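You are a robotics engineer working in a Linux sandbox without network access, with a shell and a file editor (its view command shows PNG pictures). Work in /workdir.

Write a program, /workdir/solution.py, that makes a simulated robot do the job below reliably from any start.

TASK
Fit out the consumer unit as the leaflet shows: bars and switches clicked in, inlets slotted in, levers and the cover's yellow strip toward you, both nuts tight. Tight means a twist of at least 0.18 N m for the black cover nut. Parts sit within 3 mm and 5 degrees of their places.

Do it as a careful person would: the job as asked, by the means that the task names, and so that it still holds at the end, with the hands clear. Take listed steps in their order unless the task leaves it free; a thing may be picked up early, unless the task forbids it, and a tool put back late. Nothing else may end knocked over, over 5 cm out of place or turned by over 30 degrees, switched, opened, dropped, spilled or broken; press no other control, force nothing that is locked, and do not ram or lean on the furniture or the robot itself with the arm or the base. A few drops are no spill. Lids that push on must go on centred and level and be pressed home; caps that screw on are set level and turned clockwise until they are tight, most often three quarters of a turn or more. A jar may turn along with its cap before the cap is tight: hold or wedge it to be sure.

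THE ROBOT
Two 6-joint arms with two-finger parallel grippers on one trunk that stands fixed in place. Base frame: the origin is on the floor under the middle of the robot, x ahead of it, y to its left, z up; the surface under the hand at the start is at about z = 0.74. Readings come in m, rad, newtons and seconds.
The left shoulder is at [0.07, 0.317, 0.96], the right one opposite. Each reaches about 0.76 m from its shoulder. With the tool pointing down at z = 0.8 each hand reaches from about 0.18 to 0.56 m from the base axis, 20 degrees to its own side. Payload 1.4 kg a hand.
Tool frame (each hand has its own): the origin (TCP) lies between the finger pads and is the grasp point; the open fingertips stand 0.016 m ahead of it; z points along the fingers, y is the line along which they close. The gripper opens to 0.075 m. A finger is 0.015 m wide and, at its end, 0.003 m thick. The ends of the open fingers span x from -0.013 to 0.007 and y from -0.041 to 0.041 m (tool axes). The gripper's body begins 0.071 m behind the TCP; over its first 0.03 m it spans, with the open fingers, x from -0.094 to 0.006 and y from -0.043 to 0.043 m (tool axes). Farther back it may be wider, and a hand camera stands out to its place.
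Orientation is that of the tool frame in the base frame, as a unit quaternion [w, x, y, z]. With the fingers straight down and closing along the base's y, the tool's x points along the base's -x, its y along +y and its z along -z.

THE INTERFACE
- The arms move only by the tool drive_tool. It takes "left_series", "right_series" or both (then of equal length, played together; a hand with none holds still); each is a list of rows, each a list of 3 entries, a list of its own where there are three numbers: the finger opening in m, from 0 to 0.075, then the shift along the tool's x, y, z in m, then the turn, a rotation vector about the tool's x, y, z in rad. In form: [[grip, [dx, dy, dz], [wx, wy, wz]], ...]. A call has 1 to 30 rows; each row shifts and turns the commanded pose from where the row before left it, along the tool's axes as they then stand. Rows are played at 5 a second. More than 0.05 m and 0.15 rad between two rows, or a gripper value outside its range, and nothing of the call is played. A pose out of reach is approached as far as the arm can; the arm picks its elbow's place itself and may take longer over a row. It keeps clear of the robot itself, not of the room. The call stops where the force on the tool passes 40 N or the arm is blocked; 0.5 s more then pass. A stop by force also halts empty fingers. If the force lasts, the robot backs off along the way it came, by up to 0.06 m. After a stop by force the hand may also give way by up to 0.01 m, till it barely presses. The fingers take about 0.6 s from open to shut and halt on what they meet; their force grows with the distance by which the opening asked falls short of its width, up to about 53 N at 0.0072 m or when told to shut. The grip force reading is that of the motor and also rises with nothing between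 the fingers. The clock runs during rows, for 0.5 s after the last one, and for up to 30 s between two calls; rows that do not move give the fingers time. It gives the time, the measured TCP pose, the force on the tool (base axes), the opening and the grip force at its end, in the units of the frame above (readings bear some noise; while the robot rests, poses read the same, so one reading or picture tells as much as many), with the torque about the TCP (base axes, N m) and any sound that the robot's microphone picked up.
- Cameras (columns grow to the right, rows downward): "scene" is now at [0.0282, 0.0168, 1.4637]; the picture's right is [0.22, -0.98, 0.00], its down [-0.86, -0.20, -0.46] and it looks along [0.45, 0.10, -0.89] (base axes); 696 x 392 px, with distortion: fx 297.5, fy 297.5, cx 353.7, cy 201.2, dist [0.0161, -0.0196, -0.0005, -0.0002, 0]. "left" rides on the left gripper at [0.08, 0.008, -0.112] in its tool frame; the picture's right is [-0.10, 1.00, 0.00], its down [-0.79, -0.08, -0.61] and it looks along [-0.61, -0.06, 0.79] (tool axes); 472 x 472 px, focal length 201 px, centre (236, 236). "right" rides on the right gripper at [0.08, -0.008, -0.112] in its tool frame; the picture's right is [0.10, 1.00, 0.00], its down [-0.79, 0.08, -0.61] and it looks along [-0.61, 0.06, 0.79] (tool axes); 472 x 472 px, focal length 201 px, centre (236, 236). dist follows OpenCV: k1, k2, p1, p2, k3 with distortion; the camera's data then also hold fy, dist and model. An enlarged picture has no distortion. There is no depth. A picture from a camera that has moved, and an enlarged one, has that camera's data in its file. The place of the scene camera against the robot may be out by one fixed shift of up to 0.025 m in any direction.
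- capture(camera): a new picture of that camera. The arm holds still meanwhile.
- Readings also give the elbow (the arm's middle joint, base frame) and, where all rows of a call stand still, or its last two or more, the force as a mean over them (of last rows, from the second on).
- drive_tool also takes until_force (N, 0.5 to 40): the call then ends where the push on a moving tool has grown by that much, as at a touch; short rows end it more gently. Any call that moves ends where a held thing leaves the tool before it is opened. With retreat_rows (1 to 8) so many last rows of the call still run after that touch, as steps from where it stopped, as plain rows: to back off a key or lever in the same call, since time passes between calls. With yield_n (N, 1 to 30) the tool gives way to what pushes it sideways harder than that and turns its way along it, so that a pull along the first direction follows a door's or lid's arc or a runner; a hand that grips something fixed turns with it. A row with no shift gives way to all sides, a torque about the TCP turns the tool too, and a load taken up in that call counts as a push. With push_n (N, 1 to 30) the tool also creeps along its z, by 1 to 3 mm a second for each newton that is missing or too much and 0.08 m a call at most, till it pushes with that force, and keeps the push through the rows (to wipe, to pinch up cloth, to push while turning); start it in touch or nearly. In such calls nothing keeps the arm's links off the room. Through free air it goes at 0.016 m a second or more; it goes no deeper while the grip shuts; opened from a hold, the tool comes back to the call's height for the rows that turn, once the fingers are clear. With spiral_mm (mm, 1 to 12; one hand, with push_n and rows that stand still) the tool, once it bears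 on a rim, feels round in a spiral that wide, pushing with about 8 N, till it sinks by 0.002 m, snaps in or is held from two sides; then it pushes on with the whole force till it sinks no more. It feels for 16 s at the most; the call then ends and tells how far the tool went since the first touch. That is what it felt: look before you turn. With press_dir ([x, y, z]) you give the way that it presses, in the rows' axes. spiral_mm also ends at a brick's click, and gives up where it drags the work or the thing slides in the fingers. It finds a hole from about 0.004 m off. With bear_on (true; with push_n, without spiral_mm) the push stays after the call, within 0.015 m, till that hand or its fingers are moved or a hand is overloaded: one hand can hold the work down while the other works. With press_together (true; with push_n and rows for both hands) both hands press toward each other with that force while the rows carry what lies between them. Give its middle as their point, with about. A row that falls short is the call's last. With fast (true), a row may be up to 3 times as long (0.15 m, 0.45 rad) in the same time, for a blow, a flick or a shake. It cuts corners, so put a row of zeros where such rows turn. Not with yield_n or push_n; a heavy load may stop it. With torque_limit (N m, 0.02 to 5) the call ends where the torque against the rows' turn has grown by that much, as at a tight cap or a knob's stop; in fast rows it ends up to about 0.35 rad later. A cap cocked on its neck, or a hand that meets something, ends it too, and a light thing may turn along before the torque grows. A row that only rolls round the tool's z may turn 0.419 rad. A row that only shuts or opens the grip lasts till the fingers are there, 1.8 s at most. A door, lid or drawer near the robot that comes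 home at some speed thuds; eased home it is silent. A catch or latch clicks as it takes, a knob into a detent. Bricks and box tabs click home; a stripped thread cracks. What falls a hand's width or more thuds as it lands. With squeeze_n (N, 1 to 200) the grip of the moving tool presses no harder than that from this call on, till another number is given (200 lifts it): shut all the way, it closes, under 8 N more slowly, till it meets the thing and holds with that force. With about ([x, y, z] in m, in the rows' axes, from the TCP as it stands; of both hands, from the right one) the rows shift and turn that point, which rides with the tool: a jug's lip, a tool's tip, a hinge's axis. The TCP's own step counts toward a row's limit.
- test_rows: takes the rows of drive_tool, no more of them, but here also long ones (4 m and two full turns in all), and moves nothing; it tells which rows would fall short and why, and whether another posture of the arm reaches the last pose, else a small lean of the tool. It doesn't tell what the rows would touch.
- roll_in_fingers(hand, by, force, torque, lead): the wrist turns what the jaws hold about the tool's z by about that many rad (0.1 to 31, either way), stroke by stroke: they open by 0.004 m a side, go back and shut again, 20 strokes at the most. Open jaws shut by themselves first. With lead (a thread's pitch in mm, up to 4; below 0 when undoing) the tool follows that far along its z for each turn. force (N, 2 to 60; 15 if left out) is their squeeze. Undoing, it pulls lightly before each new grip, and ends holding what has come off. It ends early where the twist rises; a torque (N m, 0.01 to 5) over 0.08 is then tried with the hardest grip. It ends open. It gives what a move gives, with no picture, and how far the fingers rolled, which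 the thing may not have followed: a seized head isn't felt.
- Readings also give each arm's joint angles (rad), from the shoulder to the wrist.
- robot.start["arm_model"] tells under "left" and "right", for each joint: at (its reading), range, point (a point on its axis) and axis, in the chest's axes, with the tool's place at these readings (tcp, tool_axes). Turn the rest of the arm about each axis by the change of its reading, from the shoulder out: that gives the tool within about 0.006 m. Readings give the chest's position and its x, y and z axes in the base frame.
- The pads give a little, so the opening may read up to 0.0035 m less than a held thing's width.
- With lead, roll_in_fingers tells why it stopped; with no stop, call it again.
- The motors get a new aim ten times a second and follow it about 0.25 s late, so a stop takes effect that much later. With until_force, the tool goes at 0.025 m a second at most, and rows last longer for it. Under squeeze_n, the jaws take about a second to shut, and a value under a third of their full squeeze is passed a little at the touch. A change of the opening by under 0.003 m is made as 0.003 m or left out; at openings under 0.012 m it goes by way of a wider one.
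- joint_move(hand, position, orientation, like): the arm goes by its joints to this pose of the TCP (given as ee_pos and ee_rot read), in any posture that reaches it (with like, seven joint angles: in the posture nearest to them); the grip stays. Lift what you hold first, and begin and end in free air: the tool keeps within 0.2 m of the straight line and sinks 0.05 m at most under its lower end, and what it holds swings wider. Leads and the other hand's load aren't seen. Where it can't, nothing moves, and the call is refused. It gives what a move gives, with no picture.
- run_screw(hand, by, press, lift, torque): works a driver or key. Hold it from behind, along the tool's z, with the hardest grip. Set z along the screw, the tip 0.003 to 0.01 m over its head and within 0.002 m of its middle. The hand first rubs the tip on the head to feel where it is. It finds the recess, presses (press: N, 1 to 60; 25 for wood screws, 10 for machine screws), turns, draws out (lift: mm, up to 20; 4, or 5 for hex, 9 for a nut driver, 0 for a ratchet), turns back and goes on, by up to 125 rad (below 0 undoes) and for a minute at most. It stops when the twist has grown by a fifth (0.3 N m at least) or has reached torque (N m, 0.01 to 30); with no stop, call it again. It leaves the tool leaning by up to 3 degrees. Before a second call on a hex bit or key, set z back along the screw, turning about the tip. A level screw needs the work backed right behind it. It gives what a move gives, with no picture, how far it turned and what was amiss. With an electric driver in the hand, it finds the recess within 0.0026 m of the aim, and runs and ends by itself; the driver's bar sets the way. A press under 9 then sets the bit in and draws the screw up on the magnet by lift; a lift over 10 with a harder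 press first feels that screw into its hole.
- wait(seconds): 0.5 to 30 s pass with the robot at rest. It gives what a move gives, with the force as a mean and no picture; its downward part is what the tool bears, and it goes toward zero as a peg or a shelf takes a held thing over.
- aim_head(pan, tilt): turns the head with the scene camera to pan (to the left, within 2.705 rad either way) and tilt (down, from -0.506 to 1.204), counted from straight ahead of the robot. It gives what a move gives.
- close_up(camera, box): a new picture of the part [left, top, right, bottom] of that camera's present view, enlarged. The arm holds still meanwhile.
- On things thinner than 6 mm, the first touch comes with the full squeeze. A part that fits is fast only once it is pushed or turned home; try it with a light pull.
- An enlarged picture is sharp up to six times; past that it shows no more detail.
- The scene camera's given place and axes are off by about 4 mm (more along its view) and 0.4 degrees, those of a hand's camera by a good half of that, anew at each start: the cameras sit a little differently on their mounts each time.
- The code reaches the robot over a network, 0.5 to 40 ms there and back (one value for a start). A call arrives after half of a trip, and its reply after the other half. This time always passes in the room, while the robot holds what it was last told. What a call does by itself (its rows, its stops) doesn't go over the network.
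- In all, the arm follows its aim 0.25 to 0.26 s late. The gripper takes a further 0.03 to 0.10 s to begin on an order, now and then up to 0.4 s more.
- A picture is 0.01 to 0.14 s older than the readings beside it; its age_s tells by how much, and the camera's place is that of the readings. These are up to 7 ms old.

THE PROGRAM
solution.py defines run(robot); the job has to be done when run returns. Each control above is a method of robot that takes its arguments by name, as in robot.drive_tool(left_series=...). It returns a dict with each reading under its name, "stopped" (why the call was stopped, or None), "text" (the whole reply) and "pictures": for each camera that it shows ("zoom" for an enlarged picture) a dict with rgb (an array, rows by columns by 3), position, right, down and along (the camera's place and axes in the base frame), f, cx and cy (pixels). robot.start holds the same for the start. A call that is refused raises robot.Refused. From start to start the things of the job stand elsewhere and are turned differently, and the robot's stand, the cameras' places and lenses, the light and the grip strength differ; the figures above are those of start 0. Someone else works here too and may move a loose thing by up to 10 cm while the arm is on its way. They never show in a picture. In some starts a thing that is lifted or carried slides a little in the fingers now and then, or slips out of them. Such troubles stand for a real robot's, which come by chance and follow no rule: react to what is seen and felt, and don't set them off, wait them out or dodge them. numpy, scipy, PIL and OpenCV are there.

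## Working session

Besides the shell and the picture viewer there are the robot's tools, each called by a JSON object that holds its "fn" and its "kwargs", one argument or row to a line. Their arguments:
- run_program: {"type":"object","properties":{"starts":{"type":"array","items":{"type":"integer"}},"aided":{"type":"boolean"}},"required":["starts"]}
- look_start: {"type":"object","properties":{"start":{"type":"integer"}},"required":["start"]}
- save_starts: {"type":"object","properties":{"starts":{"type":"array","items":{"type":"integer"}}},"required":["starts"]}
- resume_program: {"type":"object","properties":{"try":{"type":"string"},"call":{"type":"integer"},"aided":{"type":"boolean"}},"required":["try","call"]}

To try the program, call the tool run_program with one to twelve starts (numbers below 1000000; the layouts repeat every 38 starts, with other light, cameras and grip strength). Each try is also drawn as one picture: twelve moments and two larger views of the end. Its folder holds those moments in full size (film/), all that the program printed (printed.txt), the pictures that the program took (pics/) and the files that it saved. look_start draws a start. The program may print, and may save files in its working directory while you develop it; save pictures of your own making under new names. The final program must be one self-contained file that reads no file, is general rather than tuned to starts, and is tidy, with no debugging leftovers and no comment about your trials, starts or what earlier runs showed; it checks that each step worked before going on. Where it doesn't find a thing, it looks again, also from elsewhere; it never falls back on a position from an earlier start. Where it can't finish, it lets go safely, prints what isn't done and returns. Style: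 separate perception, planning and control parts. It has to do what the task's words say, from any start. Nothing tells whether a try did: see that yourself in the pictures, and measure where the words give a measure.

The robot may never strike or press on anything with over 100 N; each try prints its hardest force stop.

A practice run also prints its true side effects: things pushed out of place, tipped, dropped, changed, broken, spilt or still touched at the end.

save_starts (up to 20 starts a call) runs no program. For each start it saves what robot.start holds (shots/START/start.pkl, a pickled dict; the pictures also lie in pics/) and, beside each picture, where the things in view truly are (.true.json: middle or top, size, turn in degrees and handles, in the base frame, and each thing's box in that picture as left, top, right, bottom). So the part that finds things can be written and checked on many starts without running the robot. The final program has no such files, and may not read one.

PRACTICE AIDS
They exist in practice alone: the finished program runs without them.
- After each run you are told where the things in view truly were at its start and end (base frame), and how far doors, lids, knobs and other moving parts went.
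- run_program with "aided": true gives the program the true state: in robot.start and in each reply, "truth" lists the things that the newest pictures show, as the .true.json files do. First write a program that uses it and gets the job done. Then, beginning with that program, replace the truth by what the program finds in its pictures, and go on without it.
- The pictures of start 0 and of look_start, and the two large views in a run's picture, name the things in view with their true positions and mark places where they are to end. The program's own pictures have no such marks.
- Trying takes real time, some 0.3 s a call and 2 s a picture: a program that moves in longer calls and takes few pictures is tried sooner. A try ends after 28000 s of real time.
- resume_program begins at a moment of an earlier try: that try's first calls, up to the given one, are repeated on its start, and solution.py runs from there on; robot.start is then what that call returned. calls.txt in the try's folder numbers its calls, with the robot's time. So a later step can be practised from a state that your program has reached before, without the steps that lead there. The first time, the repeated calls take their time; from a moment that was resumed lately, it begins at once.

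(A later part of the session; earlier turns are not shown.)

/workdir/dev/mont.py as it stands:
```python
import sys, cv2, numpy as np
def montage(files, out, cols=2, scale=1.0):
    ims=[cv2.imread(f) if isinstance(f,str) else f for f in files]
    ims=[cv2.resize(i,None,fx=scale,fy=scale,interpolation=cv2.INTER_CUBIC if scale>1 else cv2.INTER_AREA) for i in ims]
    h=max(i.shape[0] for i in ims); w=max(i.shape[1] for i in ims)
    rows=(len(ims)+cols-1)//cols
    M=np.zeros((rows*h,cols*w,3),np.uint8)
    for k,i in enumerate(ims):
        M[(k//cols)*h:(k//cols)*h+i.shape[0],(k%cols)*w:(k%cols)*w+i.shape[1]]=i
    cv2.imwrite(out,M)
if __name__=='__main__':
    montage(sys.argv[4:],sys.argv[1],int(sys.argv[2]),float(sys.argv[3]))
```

{"fn": "run_program", "kwargs": {
  "starts": [60,74,91,116,170,84,88,62]
}}

```text
start 60: the program ran to its end; ended at 1688 s after 1007 calls; force stops 0; side effects: none; picture: runs/040_start60/film.png
truly, at the start (base frame, m): cable inlet middle [0.291, 0.169, 0.758], turned 108.0 degrees; cable inlet middle [0.234, 0.156, 0.758], turned 101.0 degrees; cable inlet middle [0.553, 0.133, 0.758], turned 144.0 degrees; cable inlet middle [0.266, 0.027, 0.758], turned -88.0 degrees; white front cover middle [0.387, -0.382, 0.763], turned -110.0 degrees; red main switch middle [0.603, 0.23, 0.758], turned -100.0 degrees; blue earth leakage switch middle [0.511, 0.412, 0.758], turned 109.0 degrees; narrow circuit breaker middle [0.507, 0.203, 0.776], turned -88.0 degrees; narrow circuit breaker middle [0.374, 0.414, 0.776], turned -87.0 degrees; narrow circuit breaker middle [0.493, 0.297, 0.776], turned -69.0 degrees; blue earth leakage switch middle [0.249, 0.349, 0.758], turned 93.0 degrees; narrow circuit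 breaker middle [0.363, 0.349, 0.776], turned -94.0 degrees; narrow circuit breaker middle [0.393, 0.273, 0.776], turned -88.0 degrees; narrow circuit breaker middle [0.373, 0.215, 0.776], turned -88.0 degrees; green earth bar middle [0.328, 0.276, 0.746], turned -78.0 degrees; blue neutral bar middle [0.227, 0.461, 0.746], turned -143.0 degrees
truly, at the end (base frame, m): cable inlet middle [0.525, -0.018, 0.762], turned 92.0 degrees; white front cover middle [0.445, 0.006, 0.785], turned -88.0 degrees; red main switch middle [0.44, 0.097, 0.783], turned -88.0 degrees; blue earth leakage switch middle [0.445, -0.03, 0.783], turned -88.0 degrees; narrow circuit breaker middle [0.446, -0.057, 0.783], turned -87.0 degrees; narrow circuit breaker middle [0.447, -0.076, 0.783], turned -88.0 degrees; narrow circuit breaker middle [0.448, -0.094, 0.783], turned -88.0 degrees; blue earth leakage switch middle [0.442, 0.061, 0.782], turned -88.0 degrees; narrow circuit breaker middle [0.444, -0.003, 0.783], turned -88.0 degrees; narrow circuit breaker middle [0.443, 0.015, 0.783], turned -88.0 degrees; narrow circuit breaker middle [0.443, 0.033, 0.782], turned -88.0 degrees; green earth bar middle [0.375, 0.084, 0.756], turned -88.0 degrees; blue neutral bar middle [0.378, 0.004, 0.756], turned -88.0 degrees; blue neutral bar middle [0.381, -0.076, 0.756], turned 92.0 degrees; black cover nut middle [0.438, 0.144, 0.809], turned -177.0 degrees; black cover nut middle [0.449, -0.132, 0.809], turned 46.0 degrees
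The consumer unit is fitted out.

start 74: the program ran to its end; ended at 510 s after 305 calls; force stops 0; side effects: none; picture: runs/040_start74/film.png
truly, at the start (base frame, m): cable inlet middle [0.297, -0.089, 0.758], turned -47.0 degrees; cable inlet middle [0.541, -0.262, 0.758], turned 41.0 degrees; cable inlet middle [0.398, -0.244, 0.758], turned 157.0 degrees; cable inlet middle [0.305, 0.047, 0.758], turned 151.0 degrees; white front cover middle [0.357, -0.409, 0.763], turned -9.0 degrees; red main switch middle [0.624, 0.4, 0.758], turned 99.0 degrees; blue earth leakage switch middle [0.733, 0.206, 0.758], turned -127.0 degrees; narrow circuit breaker middle [0.56, 0.165, 0.776], turned -118.0 degrees; narrow circuit breaker middle [0.521, 0.333, 0.776], turned -108.0 degrees; narrow circuit breaker middle [0.465, 0.296, 0.776], turned -103.0 degrees; blue earth leakage switch middle [0.616, 0.004, 0.758], turned 27.0 degrees; narrow circuit breaker middle [0.464, 0.236, 0.776], turned -82.0 degrees; narrow circuit breaker middle [0.459, 0.18, 0.776], turned -93.0 degrees; narrow circuit breaker middle [0.421, 0.129, 0.776], turned -94.0 degrees; green earth bar middle [0.265, -0.007, 0.746], turned -7.0 degrees; blue neutral bar middle [0.491, 0.434, 0.746], turned 29.0 degrees
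truly, at the end (base frame, m): cable inlet middle [0.297, -0.089, 0.758], turned -47.0 degrees; cable inlet middle [0.541, -0.262, 0.758], turned 41.0 degrees; cable inlet middle [0.398, -0.244, 0.758], turned 157.0 degrees; cable inlet middle [0.305, 0.047, 0.758], turned 151.0 degrees; white front cover middle [0.357, -0.409, 0.763], turned -9.0 degrees; red main switch middle [0.624, 0.4, 0.758], turned 99.0 degrees; blue earth leakage switch middle [0.733, 0.206, 0.758], turned -127.0 degrees; narrow circuit breaker middle [0.56, 0.165, 0.776], turned -118.0 degrees; narrow circuit breaker middle [0.521, 0.333, 0.776], turned -108.0 degrees; narrow circuit breaker middle [0.465, 0.296, 0.776], turned -103.0 degrees; blue earth leakage switch middle [0.616, 0.004, 0.758], turned 27.0 degrees; narrow circuit breaker middle [0.464, 0.236, 0.776], turned -82.0 degrees; narrow circuit breaker middle [0.459, 0.18, 0.776], turned -93.0 degrees; narrow circuit breaker middle [0.421, 0.129, 0.776], turned -94.0 degrees; green earth bar middle [0.405, 0.006, 0.756], turned -99.0 degrees; blue neutral bar middle [0.245, -0.052, 0.752], turned 21.0 degrees
Not done: neutral bar (part 3), inlet (part 4), inlet (part 5), inlet (part 6), inlet (part 7), main switch (part 8), leakage switch (part 9), breaker (part 10), breaker (part 11), breaker (part 12), leakage switch (part 13), breaker (part 14), breaker (part 15), breaker (part 16), cover (part 17), nut (part 18), nut (part 19).

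start 91: the program ran to its end; ended at 2035 s after 1154 calls; force stops 0; side effects: none; picture: runs/040_start91/film.png
truly, at the start (base frame, m): cable inlet middle [0.389, -0.179, 0.758], turned -171.0 degrees; cable inlet middle [0.359, -0.003, 0.758], turned -116.0 degrees; cable inlet middle [0.309, -0.057, 0.758], turned -110.0 degrees; cable inlet middle [0.393, -0.073, 0.758], turned 171.0 degrees; white front cover middle [0.521, -0.362, 0.763], turned 170.0 degrees; red main switch middle [0.747, 0.353, 0.758], turned 3.0 degrees; blue earth leakage switch middle [0.494, 0.462, 0.758], turned -127.0 degrees; narrow circuit breaker middle [0.713, 0.135, 0.776], turned -82.0 degrees; narrow circuit breaker middle [0.498, 0.378, 0.776], turned -90.0 degrees; narrow circuit breaker middle [0.485, 0.332, 0.776], turned -78.0 degrees; blue earth leakage switch middle [0.382, 0.325, 0.758], turned 174.0 degrees; narrow circuit breaker middle [0.499, 0.277, 0.776], turned -78.0 degrees; narrow circuit breaker middle [0.624, 0.204, 0.776], turned -103.0 degrees; narrow circuit breaker middle [0.407, 0.153, 0.776], turned -92.0 degrees; green earth bar middle [0.388, 0.073, 0.746], turned -101.0 degrees; blue neutral bar middle [0.605, 0.304, 0.746], turned 131.0 degrees
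truly, at the end (base frame, m): white front cover middle [0.54, -0.041, 0.785], turned -91.0 degrees; red main switch middle [0.54, 0.05, 0.783], turned -90.0 degrees; blue earth leakage switch middle [0.539, -0.077, 0.782], turned -91.0 degrees; narrow circuit breaker middle [0.538, -0.141, 0.783], turned -91.0 degrees; narrow circuit breaker middle [0.539, -0.105, 0.783], turned -91.0 degrees; narrow circuit breaker middle [0.54, -0.032, 0.783], turned -91.0 degrees; blue earth leakage switch middle [0.54, 0.014, 0.783], turned -90.0 degrees; narrow circuit breaker middle [0.539, -0.05, 0.783], turned -91.0 degrees; narrow circuit breaker middle [0.539, -0.123, 0.783], turned -91.0 degrees; narrow circuit breaker middle [0.54, -0.014, 0.783], turned -91.0 degrees; green earth bar middle [0.474, 0.04, 0.756], turned 90.0 degrees; blue neutral bar middle [0.473, -0.12, 0.756], turned 89.0 degrees; blue neutral bar middle [0.473, -0.04, 0.756], turned 89.0 degrees; black cover nut middle [0.538, -0.179, 0.809], turned 11.0 degrees; black cover nut middle [0.541, 0.097, 0.809], turned 48.0 degrees
The consumer unit is fitted out.

start 116: the program ran to its end; ended at 1858 s after 1059 calls; force stops 0; side effects: none; picture: runs/040_start116/film.png
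truly, at the start (base frame, m): cable inlet middle [0.368, -0.059, 0.758], turned 119.0 degrees; cable inlet middle [0.408, 0.007, 0.758], turned 50.0 degrees; cable inlet middle [0.347, 0.044, 0.758], turned -38.0 degrees; cable inlet middle [0.361, -0.202, 0.758], turned -34.0 degrees; white front cover middle [0.449, -0.42, 0.763], turned 157.0 degrees; red main switch middle [0.683, 0.314, 0.758], turned -88.0 degrees; blue earth leakage switch middle [0.817, 0.262, 0.758], turned 5.0 degrees; narrow circuit breaker middle [0.69, 0.111, 0.776], turned -67.0 degrees; narrow circuit breaker middle [0.51, 0.39, 0.776], turned -82.0 degrees; narrow circuit breaker middle [0.478, 0.337, 0.776], turned -92.0 degrees; blue earth leakage switch middle [0.629, 0.223, 0.776], turned -100.0 degrees; narrow circuit breaker middle [0.403, 0.215, 0.776], turned -93.0 degrees; narrow circuit breaker middle [0.535, 0.278, 0.776], turned -85.0 degrees; narrow circuit breaker middle [0.541, 0.182, 0.776], turned -105.0 degrees; green earth bar middle [0.366, 0.3, 0.746], turned 165.0 degrees; blue neutral bar middle [0.539, 0.468, 0.746], turned 114.0 degrees
truly, at the end (base frame, m): cable inlet middle [0.583, -0.129, 0.762], turned 82.0 degrees; cable inlet middle [0.606, 0.037, 0.762], turned 82.0 degrees; white front cover middle [0.515, -0.033, 0.785], turned -98.0 degrees; red main switch middle [0.528, 0.056, 0.783], turned -98.0 degrees; blue earth leakage switch middle [0.51, -0.07, 0.783], turned -98.0 degrees; narrow circuit breaker middle [0.501, -0.134, 0.783], turned -98.0 degrees; narrow circuit breaker middle [0.506, -0.097, 0.783], turned -98.0 degrees; narrow circuit breaker middle [0.516, -0.025, 0.783], turned -98.0 degrees; blue earth leakage switch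 middle [0.523, 0.02, 0.783], turned -98.0 degrees; narrow circuit breaker middle [0.519, -0.007, 0.783], turned -98.0 degrees; narrow circuit breaker middle [0.514, -0.043, 0.783], turned -98.0 degrees; narrow circuit breaker middle [0.504, -0.116, 0.783], turned -99.0 degrees; green earth bar middle [0.461, 0.054, 0.756], turned -98.0 degrees; blue neutral bar middle [0.45, -0.025, 0.756], turned -98.0 degrees; black cover nut middle [0.496, -0.171, 0.809], turned 128.0 degrees; black cover nut middle [0.535, 0.102, 0.809], turned 2.0 degrees
The consumer unit is fitted out.

start 170: the program ran to its end; ended at 1659 s after 1030 calls; force stops 0; side effects: cu mcb0 on the floor; picture: runs/040_start170/film.png
truly, at the start (base frame, m): cable inlet middle [0.422, -0.098, 0.758], turned -75.0 degrees; cable inlet middle [0.494, -0.19, 0.758], turned -118.0 degrees; cable inlet middle [0.386, -0.041, 0.758], turned 137.0 degrees; white front cover middle [0.618, -0.418, 0.763], turned 29.0 degrees; red main switch middle [0.48, 0.425, 0.758], turned 102.0 degrees; blue earth leakage switch middle [0.635, 0.4, 0.758], turned 84.0 degrees; narrow circuit breaker middle [0.695, 0.145, 0.776], turned -92.0 degrees; narrow circuit breaker middle [0.52, 0.352, 0.776], turned -93.0 degrees; narrow circuit breaker middle [0.546, 0.309, 0.776], turned -75.0 degrees; blue earth leakage switch middle [0.706, 0.251, 0.758], turned -158.0 degrees; narrow circuit breaker middle [0.489, 0.245, 0.776], turned -103.0 degrees; narrow circuit breaker middle [0.386, 0.132, 0.776], turned -73.0 degrees; narrow circuit breaker middle [0.545, 0.167, 0.776], turned -72.0 degrees; green earth bar middle [0.413, 0.044, 0.746], turned 159.0 degrees; blue neutral bar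 middle [0.404, 0.27, 0.746], turned 96.0 degrees; blue neutral bar middle [0.329, 0.244, 0.746], turned -114.0 degrees
truly, at the end (base frame, m): cable inlet middle [0.67, -0.022, 0.762], turned -81.0 degrees; cable inlet middle [0.679, -0.077, 0.762], turned -81.0 degrees; cable inlet middle [0.688, -0.133, 0.762], turned -80.0 degrees; cable inlet middle [0.661, 0.033, 0.762], turned 100.0 degrees; white front cover middle [0.618, -0.418, 0.763], turned 29.0 degrees; red main switch middle [0.581, 0.027, 0.783], turned -80.0 degrees; blue earth leakage switch middle [0.602, -0.099, 0.783], turned -81.0 degrees; narrow circuit breaker middle [0.232, 0.298, 0.009], turned 130.0 degrees; narrow circuit breaker middle [0.609, -0.144, 0.783], turned -81.0 degrees; narrow circuit breaker middle [0.606, -0.126, 0.783], turned -81.0 degrees; blue earth leakage switch middle [0.587, -0.009, 0.783], turned -80.0 degrees; narrow circuit breaker middle [0.594, -0.054, 0.783], turned -80.0 degrees; narrow circuit breaker middle [0.597, -0.072, 0.783], turned -81.0 degrees; narrow circuit breaker middle [0.591, -0.036, 0.783], turned -81.0 degrees; green earth bar middle [0.517, 0.005, 0.756], turned -81.0 degrees; blue neutral bar middle [0.544, -0.153, 0.756], turned -81.0 degrees
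Not done: breaker (part 16), cover (part 17), nut (part 18), nut (part 19).

start 84: the program ran to its end; ended at 1812 s after 1123 calls; force stops 0; side effects: none; picture: runs/040_start84/film.png
truly, at the start (base frame, m): cable inlet middle [0.299, -0.151, 0.758], turned 155.0 degrees; cable inlet middle [0.236, -0.233, 0.758], turned 21.0 degrees; cable inlet middle [0.323, -0.297, 0.758], turned 65.0 degrees; cable inlet middle [0.379, -0.357, 0.758], turned 148.0 degrees; white front cover middle [0.343, -0.521, 0.763], turned -22.0 degrees; red main switch middle [0.715, 0.201, 0.758], turned 22.0 degrees; blue earth leakage switch middle [0.738, 0.314, 0.758], turned -108.0 degrees; narrow circuit breaker middle [0.662, 0.03, 0.776], turned -108.0 degrees; narrow circuit breaker middle [0.535, 0.303, 0.776], turned -102.0 degrees; narrow circuit breaker middle [0.517, 0.251, 0.776], turned -102.0 degrees; blue earth leakage switch middle [0.634, -0.026, 0.758], turned 23.0 degrees; narrow circuit breaker middle [0.503, 0.165, 0.776], turned -95.0 degrees; narrow circuit breaker middle [0.482, 0.126, 0.776], turned -109.0 degrees; narrow circuit breaker middle [0.351, 0.081, 0.776], turned -128.0 degrees; green earth bar middle [0.449, 0.347, 0.746], turned -148.0 degrees; blue neutral bar middle [0.418, 0.234, 0.746], turned -98.0 degrees
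truly, at the end (base frame, m): white front cover middle [0.465, -0.155, 0.785], turned -104.0 degrees; red main switch middle [0.486, -0.067, 0.783], turned -104.0 degrees; blue earth leakage switch middle [0.477, -0.102, 0.783], turned -104.0 degrees; narrow circuit breaker middle [0.448, -0.217, 0.783], turned -105.0 degrees; narrow circuit breaker middle [0.439, -0.252, 0.783], turned -105.0 degrees; narrow circuit breaker middle [0.462, -0.164, 0.783], turned -105.0 degrees; blue earth leakage switch middle [0.455, -0.19, 0.783], turned -105.0 degrees; narrow circuit breaker middle [0.444, -0.235, 0.783], turned -105.0 degrees; narrow circuit breaker middle [0.466, -0.146, 0.783], turned -105.0 degrees; narrow circuit breaker middle [0.47, -0.129, 0.783], turned -104.0 degrees; green earth bar middle [0.419, -0.061, 0.756], turned 76.0 degrees; blue neutral bar middle [0.4, -0.139, 0.756], turned -104.0 degrees; blue neutral bar middle [0.38, -0.217, 0.756], turned 76.0 degrees; black cover nut middle [0.43, -0.289, 0.809], turned 25.0 degrees; black cover nut middle [0.498, -0.021, 0.809], turned 125.0 degrees
The consumer unit is fitted out.

start 88: the program ran to its end; ended at 1869 s after 1106 calls; force stops 0; side effects: none; picture: runs/040_start88/film.png
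truly, at the start (base frame, m): cable inlet middle [0.299, 0.185, 0.758], turned 86.0 degrees; cable inlet middle [0.316, 0.105, 0.758], turned 123.0 degrees; cable inlet middle [0.347, 0.046, 0.758], turned 173.0 degrees; cable inlet middle [0.316, 0.004, 0.758], turned 126.0 degrees; white front cover middle [0.383, -0.412, 0.763], turned 147.0 degrees; red main switch middle [0.696, 0.432, 0.758], turned 106.0 degrees; blue earth leakage switch middle [0.709, 0.135, 0.758], turned 6.0 degrees; narrow circuit breaker middle [0.6, 0.146, 0.776], turned -117.0 degrees; narrow circuit breaker middle [0.571, 0.349, 0.776], turned -98.0 degrees; narrow circuit breaker middle [0.541, 0.309, 0.776], turned -96.0 degrees; blue earth leakage switch middle [0.668, 0.268, 0.758], turned 147.0 degrees; narrow circuit breaker middle [0.49, 0.276, 0.776], turned -98.0 degrees; narrow circuit breaker middle [0.364, 0.18, 0.776], turned -67.0 degrees; narrow circuit breaker middle [0.489, 0.179, 0.776], turned -108.0 degrees; green earth bar middle [0.362, 0.375, 0.746], turned 116.0 degrees; blue neutral bar middle [0.471, 0.371, 0.746], turned -116.0 degrees
truly, at the end (base frame, m): cable inlet middle [0.584, 0.016, 0.762], turned -100.0 degrees; white front cover middle [0.49, -0.053, 0.785], turned -100.0 degrees; red main switch middle [0.506, 0.037, 0.783], turned -100.0 degrees; blue earth leakage switch middle [0.484, -0.089, 0.783], turned -100.0 degrees; narrow circuit breaker middle [0.479, -0.116, 0.783], turned -100.0 degrees; narrow circuit breaker middle [0.473, -0.152, 0.783], turned -100.0 degrees; narrow circuit breaker middle [0.476, -0.134, 0.783], turned -100.0 degrees; blue earth leakage switch middle [0.5, 0.001, 0.783], turned -100.0 degrees; narrow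 circuit breaker middle [0.492, -0.044, 0.783], turned -100.0 degrees; narrow circuit breaker middle [0.495, -0.026, 0.783], turned -100.0 degrees; narrow circuit breaker middle [0.489, -0.062, 0.783], turned -100.0 degrees; black cover nut middle [0.515, 0.083, 0.809], turned -147.0 degrees; black cover nut middle [0.466, -0.189, 0.809], turned -13.0 degrees
The consumer unit is fitted out.

start 62: the program ran to its end; ended at 1951 s after 1114 calls; force stops 0; side effects: none; picture: runs/040_start62/film.png
truly, at the start (base frame, m): cable inlet middle [0.632, 0.019, 0.758], turned -40.0 degrees; cable inlet middle [0.286, -0.079, 0.758], turned -41.0 degrees; cable inlet middle [0.354, -0.183, 0.758], turned -36.0 degrees; cable inlet middle [0.249, -0.23, 0.758], turned -153.0 degrees; white front cover middle [0.413, -0.481, 0.763], turned -141.0 degrees; red main switch middle [0.369, 0.398, 0.758], turned -11.0 degrees; blue earth leakage switch middle [0.749, 0.302, 0.758], turned -28.0 degrees; narrow circuit breaker middle [0.614, 0.11, 0.776], turned -113.0 degrees; narrow circuit breaker middle [0.351, 0.303, 0.776], turned -86.0 degrees; narrow circuit breaker middle [0.529, 0.333, 0.776], turned -87.0 degrees; blue earth leakage switch middle [0.622, 0.238, 0.758], turned 155.0 degrees; narrow circuit breaker middle [0.45, 0.259, 0.776], turned -86.0 degrees; narrow circuit breaker middle [0.44, 0.204, 0.776], turned -80.0 degrees; narrow circuit breaker middle [0.409, 0.153, 0.776], turned -102.0 degrees; green earth bar middle [0.635, 0.464, 0.746], turned 42.0 degrees; blue neutral bar middle [0.326, 0.015, 0.746], turned -69.0 degrees
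truly, at the end (base frame, m): cable inlet middle [0.556, -0.158, 0.762], turned 83.0 degrees; cable inlet middle [0.562, -0.103, 0.762], turned 83.0 degrees; white front cover middle [0.486, -0.066, 0.785], turned -97.0 degrees; red main switch middle [0.496, 0.024, 0.783], turned -97.0 degrees; blue earth leakage switch middle [0.482, -0.102, 0.783], turned -97.0 degrees; narrow circuit breaker middle [0.474, -0.166, 0.783], turned -97.0 degrees; narrow circuit breaker middle [0.487, -0.057, 0.783], turned -96.0 degrees; narrow circuit breaker middle [0.477, -0.148, 0.783], turned -97.0 degrees; blue earth leakage switch middle [0.492, -0.012, 0.783], turned -97.0 degrees; narrow circuit breaker middle [0.479, -0.129, 0.783], turned -97.0 degrees; narrow circuit breaker middle [0.485, -0.075, 0.783], turned -96.0 degrees; narrow circuit breaker middle [0.489, -0.039, 0.783], turned -96.0 degrees; blue neutral bar middle [0.411, -0.138, 0.756], turned 83.0 degrees; blue neutral bar middle [0.42, -0.059, 0.756], turned 83.0 degrees; black cover nut middle [0.502, 0.071, 0.809], turned 53.0 degrees; black cover nut middle [0.47, -0.203, 0.809], turned -33.0 degrees
The consumer unit is fitted out.
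```

```bash
cd /workdir/dev; python3 sm.py 040; tail -40 ../runs/040_start74/log.txt | cut -c1-220
```

```text
040_start116 1:lL. 2:lR. 3:llR. 4:L. 5:L.. 6:R. 7:R. 8:l~llL. 9:lL. 10:L.. 11:L. 12:L. 13:l[851@514 a leakage switch is no longer where it was]l~ll~lR. 14:lR. 15:lR. 16:lR. 17:R. 18:lL.S'''''''''''''''!!' 19:lR.S'''''''''''!'! T 2030
040_start170 1:llL. 2:llR. 3:llR. 4:R.. 5:R. 6:R. 7:R. 8:l[536@323 main switch is not where it should be]lR. 9:llL. 10:R[743@459 right arm fell short: stopped in row 6 (right hand): held thing left tool; ]L. 11:lR.. 12:lR[956@597 right arm fell short: stopped in row 8 (right hand): held thing left tool; ]rrR. 13:llR. 14:lR.... 15:rR. 16:llR[1395@891 right arm fell short: stopped in row 7 (right hand): held thing left tool; ]{ 905 heard: thud, thud ['heard}[1467@891 no breaker is within reach][1544@891 no breaker is within reach][1612@891 no breaker is within reach] <<KeyError: 'too many troubles'>> T 1618
040_start60 1:lllL. 2:lL. 3:lR. 4:L.. 5:L. 6:R. 7:lR. 8:lllL. 9:lL. 10:L.{ 481 heard: pop, pop ['heard']}{ 482 heard: snap, snap ['heard} 11:L. 12:L[865@509 left arm fell short: stopped in row 7 (left hand): held thing left tool; co]L.. 13:lR. 14:R. 15:lR. 16:llR. 17:R. 18:L.S''''''''''!!!! 19:R.S''''''''''!'! T 1857
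040_start62 1:llL. 2:lR. 3:llR. 4:L. 5:R. 6:R. 7:lR. 8:lL. 9:lR. 10:R. 11:lR. 12:lR. 13:l~l~llR. 14:lR. 15:lR. 16:lR[1318@747 something is in way of breaker]R. 17:R. 18:L..S''''''''''''!''!!!! 19:lR.S''''''''''!!!' T 2132
040_start74 1:rR. 2:llR. 3:llR[356@192 fingers did not close on neutral bar][400@192 no neutral bar is within reach][449@192 no neutral bar is within reach][498@192 no neutral bar is within reach] <<KeyError: 'too many troubles'>> T 501
040_start84 1:lR. 2:lL. 3:llR. 4:R[327@190 a nut is no longer where it was]R[345@208 a nut is no longer where it was]R. 5:R. 6:R. 7:R. 8:l[520@314 left arm fell short: stopped in row 9 (left hand): held thing left tool; co]l~llR. 9:l[673@420 left arm fell short: stopped in row 7 (left hand): held thing left tool; co]llR.. 10:R. 11:R.{ 571 heard: pop ['heard']} 12:lR. 13:lllR. 14:R. 15:lR. 16:lR. 17:R. 18:L.S''''''''''''''''!!!! 19:lR..S''''''''''!!!! T 1989
040_start88 1:llL. 2:lL. 3:llR. 4:L. 5:R. 6:R. 7:R. 8:l[514@296 fingers did not get round main switch]llL. 9:lR. 10:R. 11:lR. 12:lR. 13:ll~ll~lrrR. 14:R. 15:lR. 16:lR. 17:R. 18:L.S''!'''!''!''''!'!!!''!!! 19:lR.S''''''''''!'' T 2026
040_start91 1:rL. 2:lR. 3:l[254@134 fingers did not close on neutral bar]llR. 4:L. 5:R. 6:R. 7:rR. 8:ll~l~lrL. 9:lR.. 10:R. 11:lR. 12:l[899@574 left arm fell short: stopped in row 5 (left hand): held thing left tool; co]lR. 13:lR. 14:lR. 15:lR. 16:lR. 17:lR. 18:L.S''''''''''''''''!!!'' 19:lR.S''''''''''''''' T 2139
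 485   look #97 r (0.88,1071)  corr [-0.1 -0.4 -0.1] 0.1
 485   found [] #98
 491   look #99 r (0.87,780)  corr [-0.1 -0.5  0.5] 0.1
 492   found [] #100
 498   look #101 r (0.92,841)  corr [-0.1 -0.4  0.0] 0.0
 498   found [] #102
 498   CK 304 move
 498 TROUBLE no neutral bar is within reach
 501 Traceback (most recent call last):
  File "solution.py", line 2511, in do
    if self.advance(step):
       ~~~~~~~~~~~~^^^^^^
  File "solution.py", line 2496, in advance
    self.fetch(step)
    ~~~~~~~~~~^^^^^^
  File "solution.py", line 2479, in fetch
    body, move = self.choose(step)
                 ~~~~~~~~~~~^^^^^^
  File "solution.py", line 2435, in choose
    raise Trouble("no %s is within reach" % step.kind)
<run_path>.Trouble: no neutral bar is within reach

During handling of the above exception, another exception occurred:

Traceback (most recent call last):
  File "solution.py", line 2596, in run
    try: _run(Spy(robot))
         ~~~~^^^^^^^^^^^^
  File "solution.py", line 2535, in run
    job.do(step)
    ~~~~~~^^^^^^
  File "solution.py", line 2515, in do
    say("TROUBLE", trouble); count_trouble(step)
                             ~~~~~~~~~~~~~^^^^^^
  File "solution.py", line 2592, in count_trouble
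    if _TR[id(step)]>=4: raise KeyError('too many troubles')
                         ^^^^^^^^^^^^^^^^^^^^^^^^^^^^^^^^^^^
KeyError: 'too many troubles'

 501 mem 664 cpu 47.48
```

```bash
cd /workdir/dev; cat part.sh mv.sh; W=200 ./part.sh ../runs/040_start74 3 70; echo; W=200 ./part.sh ../runs/040_start170 16 90
```

```text
#!/bin/bash
# part.sh RUN PARTNO nlines [exclude]
awk "/\(part $2\) call/{f=1} f" /workdir/runs/$1/log.txt | grep -Ev "${4:-CK}" | head -$3 | sed 's/  */ /g; s/\[ /[/g; s/drive_tool //; s/\[.heard.\]//' | cut -c1-${W:-130}
#!/bin/bash
# mv.sh RUNGLOB cols scale n...
d=$(ls -d /workdir/runs/$1* | head -1); c=$2; s=$3; shift 3; f=""; for n in "$@"; do f="$f $d/v/$(printf %03d $n).jpg"; done
python3 /workdir/dev/mont.py /tmp/m.png $c $s $f
 275 neutral bar (part 3) call 152 neutral bar [511.3 430.4 746.5] left 3.70 set down tilt 5 60.00 skew 0 lean 0
 284 look #40 l (0.90,450) corr [-0.1 -0.4 0.1] 0.1
 287 look #41 l (0.92,350) corr [0.0 -0.1 0.0] 0.1
 287 at [-0.6 -0.3 -0.5 0.0 0.0 -0.4]
 292 look #42 l (0.93,448) corr [0.2 -0.1 0.1] 0.0 held (0.90,170)
 292 hold [0.8 -0.2 0.2 -0.2 -0.3 0.1] 59.30 w 0.54
 300 look #43 l (0.94,169) corr [0.0 0.0 0.0] 0.0 held (0.94,169)
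 304 down [-0.3 1.5 1.8 0.0 0.2 -0.1] w 0.57
 306 look #44 l (0.85,176) corr [0.0 0.1 -0.2] 0.0
 306 rests (0.85,176)
 307 neutral bar (part 3) call 172 neutral bar [383.4 496.8 746.5] left 2.61 set down tilt 35 60.00 skew 0 lean 0
 313 look #45 l (0.89,354) corr [-0.3 -0.0 -0.3] 0.0
 316 look #46 l (0.88,153) corr [-0.1 -0.0 -0.3] 0.0
 316 at [0.4 1.8 0.0 -0.3 0.1 -0.2]
 321 look #47 l (0.93,386) corr [-0.0 0.1 -0.1] 0.0 held (0.88,156)
 321 hold [-0.4 0.4 -0.2 0.3 0.4 0.3] 59.30 w 0.50
 330 look #48 l (0.86,962) corr [0.1 0.5 -0.5] 0.1 held (0.91,168)
 334 down [0.1 0.0 1.3 0.0 0.1 0.2] w 0.43
 336 look #49 l (0.83,1161) corr [-0.1 0.1 -0.2] 0.0
 336 rests (0.82,140)
 340 neutral bar (part 3) call 192 neutral bar [339.8 -15.9 753.0] right 1.13 final tilt 0 13.00 skew 0 lean 0
 352 look #50 r (0.90,1180) corr [-0.0 0.2 0.4] 0.1
 354 look #51 r (0.70,854) corr [-0.9 0.2 -0.0] 0.1
 354 at [0.6 1.6 0.9 -0.3 0.5 0.0]
 356 opening 0.00
 356 TROUBLE the fingers did not close on the neutral bar
 367 review neutral bar 0.01 148
 368 found [] #52
 373 look #53 r (0.90,1119) corr [-0.5 -1.6 -1.1] 0.3
 373 found [] #54
 377 look #55 r (0.93,841) corr [-0.1 -0.9 -0.2] 0.1
 377 found [] #56
 380 look #57 r (0.91,723) corr [0.3 -0.2 -0.2] 0.2
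 380 found [] #58
 385 look #59 r (0.86,783) corr [0.3 -0.5 0.4] 0.1
 385 found [] #60
 388 look #61 r (0.96,347) corr [-0.0 0.3 0.1] 0.1
 388 found [] #62
 391 look #63 r (0.86,802) corr [-0.2 -0.2 -0.0] 0.1
 392 found [] #64
 396 look #65 r (0.92,742) corr [0.3 -0.4 -0.5] 0.1
 397 found [] #66
 400 look #67 r (0.92,850) corr [-0.4 0.0 -0.1] 0.1
 400 found [] #68
 400 TROUBLE no neutral bar is within reach
 409 found [] #69
 414 look #70 r (0.90,405) corr [0.1 0.6 0.1] 0.1
 414 found [] #71
 418 look #72 r (0.92,838) corr [0.0 -0.4 -0.2] 0.0
 418 found [] #73
 422 look #74 r (0.92,725) corr [0.1 -0.3 -0.4] 0.1
 422 found [] #75
 427 look #76 r (0.86,800) corr [-0.1 -0.3 0.3] 0.1
 428 found [] #77
 431 look #78 r (0.96,356) corr [-0.1 0.2 0.2] 0.0
 431 found [] #79
 435 look #80 r (0.88,1075) corr [0.1 -0.0 0.2] 0.1
 435 found [] #81
 441 look #82 r (0.86,792) corr [-0.2 -0.0 0.5] 0.1
 441 found [] #83
 448 look #84 r (0.92,833) corr [-0.2 -0.6 -0.3] 0.0
 449 found [] #85
 449 TROUBLE no neutral bar is within reach
 458 found [] #86
 463 look #87 r (0.92,383) corr [0.1 0.1 0.1] 0.1
 463 found [] #88
 467 look #89 r (0.92,838) corr [0.1 -0.4 -0.4] 0.0
 468 found [] #90
 471 look #91 r (0.92,729) corr [0.2 -0.1 -0.3] 0.1
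 471 found [] #92

1345 breaker (part 16) call 865 breaker [683.2 150.8 776.5] left 4.58 set down tilt 60 17.70 skew 0 lean 0
1354 look #221 l (0.86,186) corr [0.0 -0.2 0.3] 0.0
1355 breaker (part 16) call 873 breaker [682.7 151.1 776.5] left 4.45 set down tilt 60 17.70 skew 0 lean 0
1357 look #222 l (0.81,205) corr [0.4 0.7 0.0] 0.1
1359 look #223 l (0.68,170) corr [0.2 0.0 0.2] 0.0
1359 at [4.7 1.4 -0.1 -0.3 0.7 0.2]
1364 look #224 l (0.84,147) corr [0.2 0.8 -0.5] 0.1 held (0.75,70)
1364 hold [-0.3 0.1 0.4 0.1 0.5 -0.6] 17.40 w 1.15
1369 look #225 l (0.77,880) corr [-0.3 -0.7 0.1] 0.1 held (0.70,64)
1372 down [-1.4 -0.8 4.2 -0.5 0.3 -0.1] w 1.14
1375 look #226 l (0.77,1011) corr [-0.3 -0.1 -0.3] 0.1
1375 rests (0.76,135)
1375 breaker (part 16) call 891 breaker [415.9 -137.0 776.5] right 3.16 final tilt 20 44.20 skew 0 lean 11
1384 look #227 r (0.87,1170) corr [-0.7 -0.4 -0.1] 0.1
1388 look #228 r (0.88,878) corr [-0.2 0.4 0.6] 0.1
1388 at [-1.2 -0.7 -0.3 0.1 0.2 -0.1]
1393 look #229 r (0.86,734) corr [-0.2 0.1 0.1] 0.0 held (0.84,130)
1393 hold [1.6 0.1 0.4 -0.0 -0.7 0.2] 43.80 w 0.97
1395 !! 904 stopped in row 7 (right hand): the held thing left the tool; the commanded pose is now the measured one []
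1395 TROUBLE the right arm fell short: stopped in row 7 (right hand): the held thing left the tool; the commanded pose is now the measured one
1395 !! 905 heard: thud, thud 
1408 found [] #230
1416 look #231 r (0.85,1967) corr [0.3 -1.1 0.7] 0.1
1417 found [] #232
1420 look #233 r (0.95,351) corr [-0.1 -0.0 -0.4] 0.0
1421 found [] #234
1424 look #235 r (0.92,612) corr [-0.2 -0.7 -0.1] 0.1
1424 found [] #236
1436 look #237 l (0.90,64) corr [-0.1 0.0 -0.0] 0.0
1436 found [] #238
1442 look #239 l (0.78,1382) corr [-0.3 -0.6 0.3] 0.1
1443 found [] #240
1454 look #241 r (0.96,330) corr [-0.0 -0.1 0.0] 0.0
1454 found [] #242
1462 look #243 r (0.88,577) corr [0.0 -0.2 0.6] 0.1
1462 found [] #244
1466 look #245 r (0.92,200) corr [-0.2 0.1 -0.2] 0.1
1467 found [] #246
1467 TROUBLE no breaker is within reach
1484 found [] #247
1492 look #248 r (0.96,333) corr [-0.0 -0.1 0.2] 0.0
1493 found [] #249
1496 look #250 r (0.92,608) corr [0.1 -0.5 0.4] 0.1
1497 found [] #251
1508 look #252 l (0.89,62) corr [-0.2 0.1 -0.1] 0.0
1508 found [] #253
1515 look #254 l (0.77,1385) corr [0.1 -0.5 0.4] 0.1
1515 found [] #255
1527 look #256 r (0.91,592) corr [-0.0 -0.5 0.6] 0.0
1527 found [] #257
1530 look #258 r (0.91,609) corr [-0.2 -0.3 -0.6] 0.1
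1530 found [] #259
1537 look #260 r (0.92,199) corr [-0.2 0.5 0.2] 0.1
1537 found [] #261
1543 look #262 r (0.92,630) corr [-0.0 0.2 0.4] 0.1
1544 found [] #263
1544 TROUBLE no breaker is within reach
1559 found [] #264
1565 look #265 r (0.96,331) corr [-0.1 0.0 0.1] 0.0
1566 found [] #266
1569 look #267 r (0.92,616) corr [-0.4 -0.5 -0.8] 0.2
1569 found [] #268
1580 look #269 l (0.91,61) corr [-0.1 0.1 -0.1] 0.0
1580 found [] #270
1585 look #271 l (0.77,1386) corr [0.0 -0.5 0.1] 0.1
1586 found [] #272
1597 look #273 r (0.92,604) corr [0.0 -0.2 0.2] 0.0
1597 found [] #274
1599 look #275 r (0.90,615) corr [0.1 -0.2 0.2] 0.0
1600 found [] #276
1606 look #277 r (0.93,211) corr [0.3 -0.3 0.1] 0.1
1606 found [] #278
1612 look #279 r (0.92,623) corr [-0.1 -0.1 -0.1] 0.1
1612 found [] #280
1612 TROUBLE no breaker is within reach
1618 Traceback (most recent call last):
 File "solution.py", line 2511, in do
 if self.advance(step):
 ~~~~~~~~~~~~^^^^^^
 File "solution.py", line 2496, in advance
 self.fetch(step)
 ~~~~~~~~~~^^^^^^
 File "solution.py", line 2479, in fetch
 body, move = self.choose(step)
 ~~~~~~~~~~~^^^^^^
 File "solution.py", line 2435, in choose
 raise Trouble("no %s is within reach" % step.kind)
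<run_path>.Trouble: no breaker is within reach

During handling of the above exception, another exception occurred:
```

```bash
cd /workdir/dev; ./mv.sh 040_start74 2 0.7 50 51 53 54; python3 -c "
import cv2; a=cv2.imread('/workdir/runs/040_start74/v/052.jpg'); print(a.shape)"; grep -n "wood" ../runs/040_start74/log.txt | tail; cat devlib.py
```

```text
(1055, 2795, 3)
27: 128   wood earth bar 0.40 448.45

import time, pickle, os, traceback
cv2.setNumThreads(1); np.seterr(invalid="ignore")
np.set_printoptions(precision=1,suppress=True,linewidth=200,floatmode='fixed')
_LOG=[]; _F=open('log.txt','w'); _T0=time.time(); _N=[0]
os.makedirs('v',exist_ok=True)
def log(*a): _LOG.append(a)
def say(*a):
    print('%4.0f'%(time.time()-_T0),*[('%.2f'%x if isinstance(x,(float,np.floating)) else '(%.2f,%d)'%x if isinstance(x,tuple) and len(x)==2 and isinstance(x[1],int) else x) for x in a],file=_F,flush=True)
def keep(pic,outline=None):
    _N[0]+=1; s=2 if pic.rgb.shape[1]<800 else 1
    im=cv2.resize(np.ascontiguousarray(pic.rgb[:,:,::-1]),None,fx=s,fy=s,interpolation=cv2.INTER_CUBIC)
    if outline is not None and len(outline.pixels):
        off,cl=outline.search(3)
        for (u,v),o,c in zip(outline.pixels,off,cl):
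            cv2.circle(im,(int(((u+.5)*s-.5)*16),int(((v+.5)*s-.5)*16)),18,(0,255,0) if abs(o)<1.2 and c>0.3 else ((0,255,255) if c>0.3 else (0,0,255)),-1,cv2.LINE_AA,4)
    cv2.imwrite('v/%03d.jpg'%_N[0],im,[1,80]); return '#%d'%_N[0]
def show(arm,fit,start,rough):
    T=arm.pose
    say('  look',keep(fit.picture,fit.outlines[0]),arm.hand[0],fit.support(),'R'*int(rough),'corr',(T[:3,3]-start[:3,3])/MM,'%.1f'%(gap(T,start)[1]/DEG),*(['held',fit.support(arm.held)] if arm.held else []))
def finish(): pickle.dump(_LOG,open('log.pkl','wb'))
class Spy:
    STD=('stops so far','clock','left_','right_','chest','head pan','left joints allow','right joints allow')
    def __init__(s,r): s.r=r; s.start=r.start; s.Refused=r.Refused; s.n=0
    def __getattr__(s,name):
        def call(**k):
            s.n+=1; rep=getattr(s.r,name)(**k)
            if name not in ('capture','close_up','test_rows') or 'heard' in rep['text']:
                odd=[l for l in rep['text'].split('\n') if not l.startswith(s.STD)]
                if odd: say('   !!',s.n,name,' | '.join(odd)[:600],[k for k in rep if not k.startswith(s.STD+('text','stopped','pictures'))])
            return rep
        return call
def err(A,B): D=inv(A)@B; return np.r_[D[:3,3]/MM,rotvec(D)/DEG]
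import gzip
class _P(pickle.Pickler):
    def persistent_id(s,o):
        if isinstance(o,Spy): return 'robot'
        if isinstance(o,type) and globals().get(o.__name__) is o: return o.__name__
def checkpoint(job,tag,*extra):
    os.makedirs('ck',exist_ok=True)
    with gzip.open('ck/%d.pkl'%job.robot.n,'wb',1) as f: _P(f).dump((job,)+extra)
    say('  CK',job.robot.n,tag)
    import ctypes; ctypes.CDLL('libc.so.6').malloc_trim(0)
def restore(robot,run,n):
    import glob
    spy=Spy(robot); spy.n=n
    class U(pickle.Unpickler):
        def persistent_load(s,i): return spy if i=='robot' else globals()[i]
    return U(gzip.open(glob.glob('/workdir/runs/%s*/ck/%d.pkl'%(run,n))[0])).load()
_TR=collections.Counter()
def count_trouble(step):
    _TR[id(step)]+=1
    if _TR[id(step)]>=4: raise KeyError('too many troubles')
```

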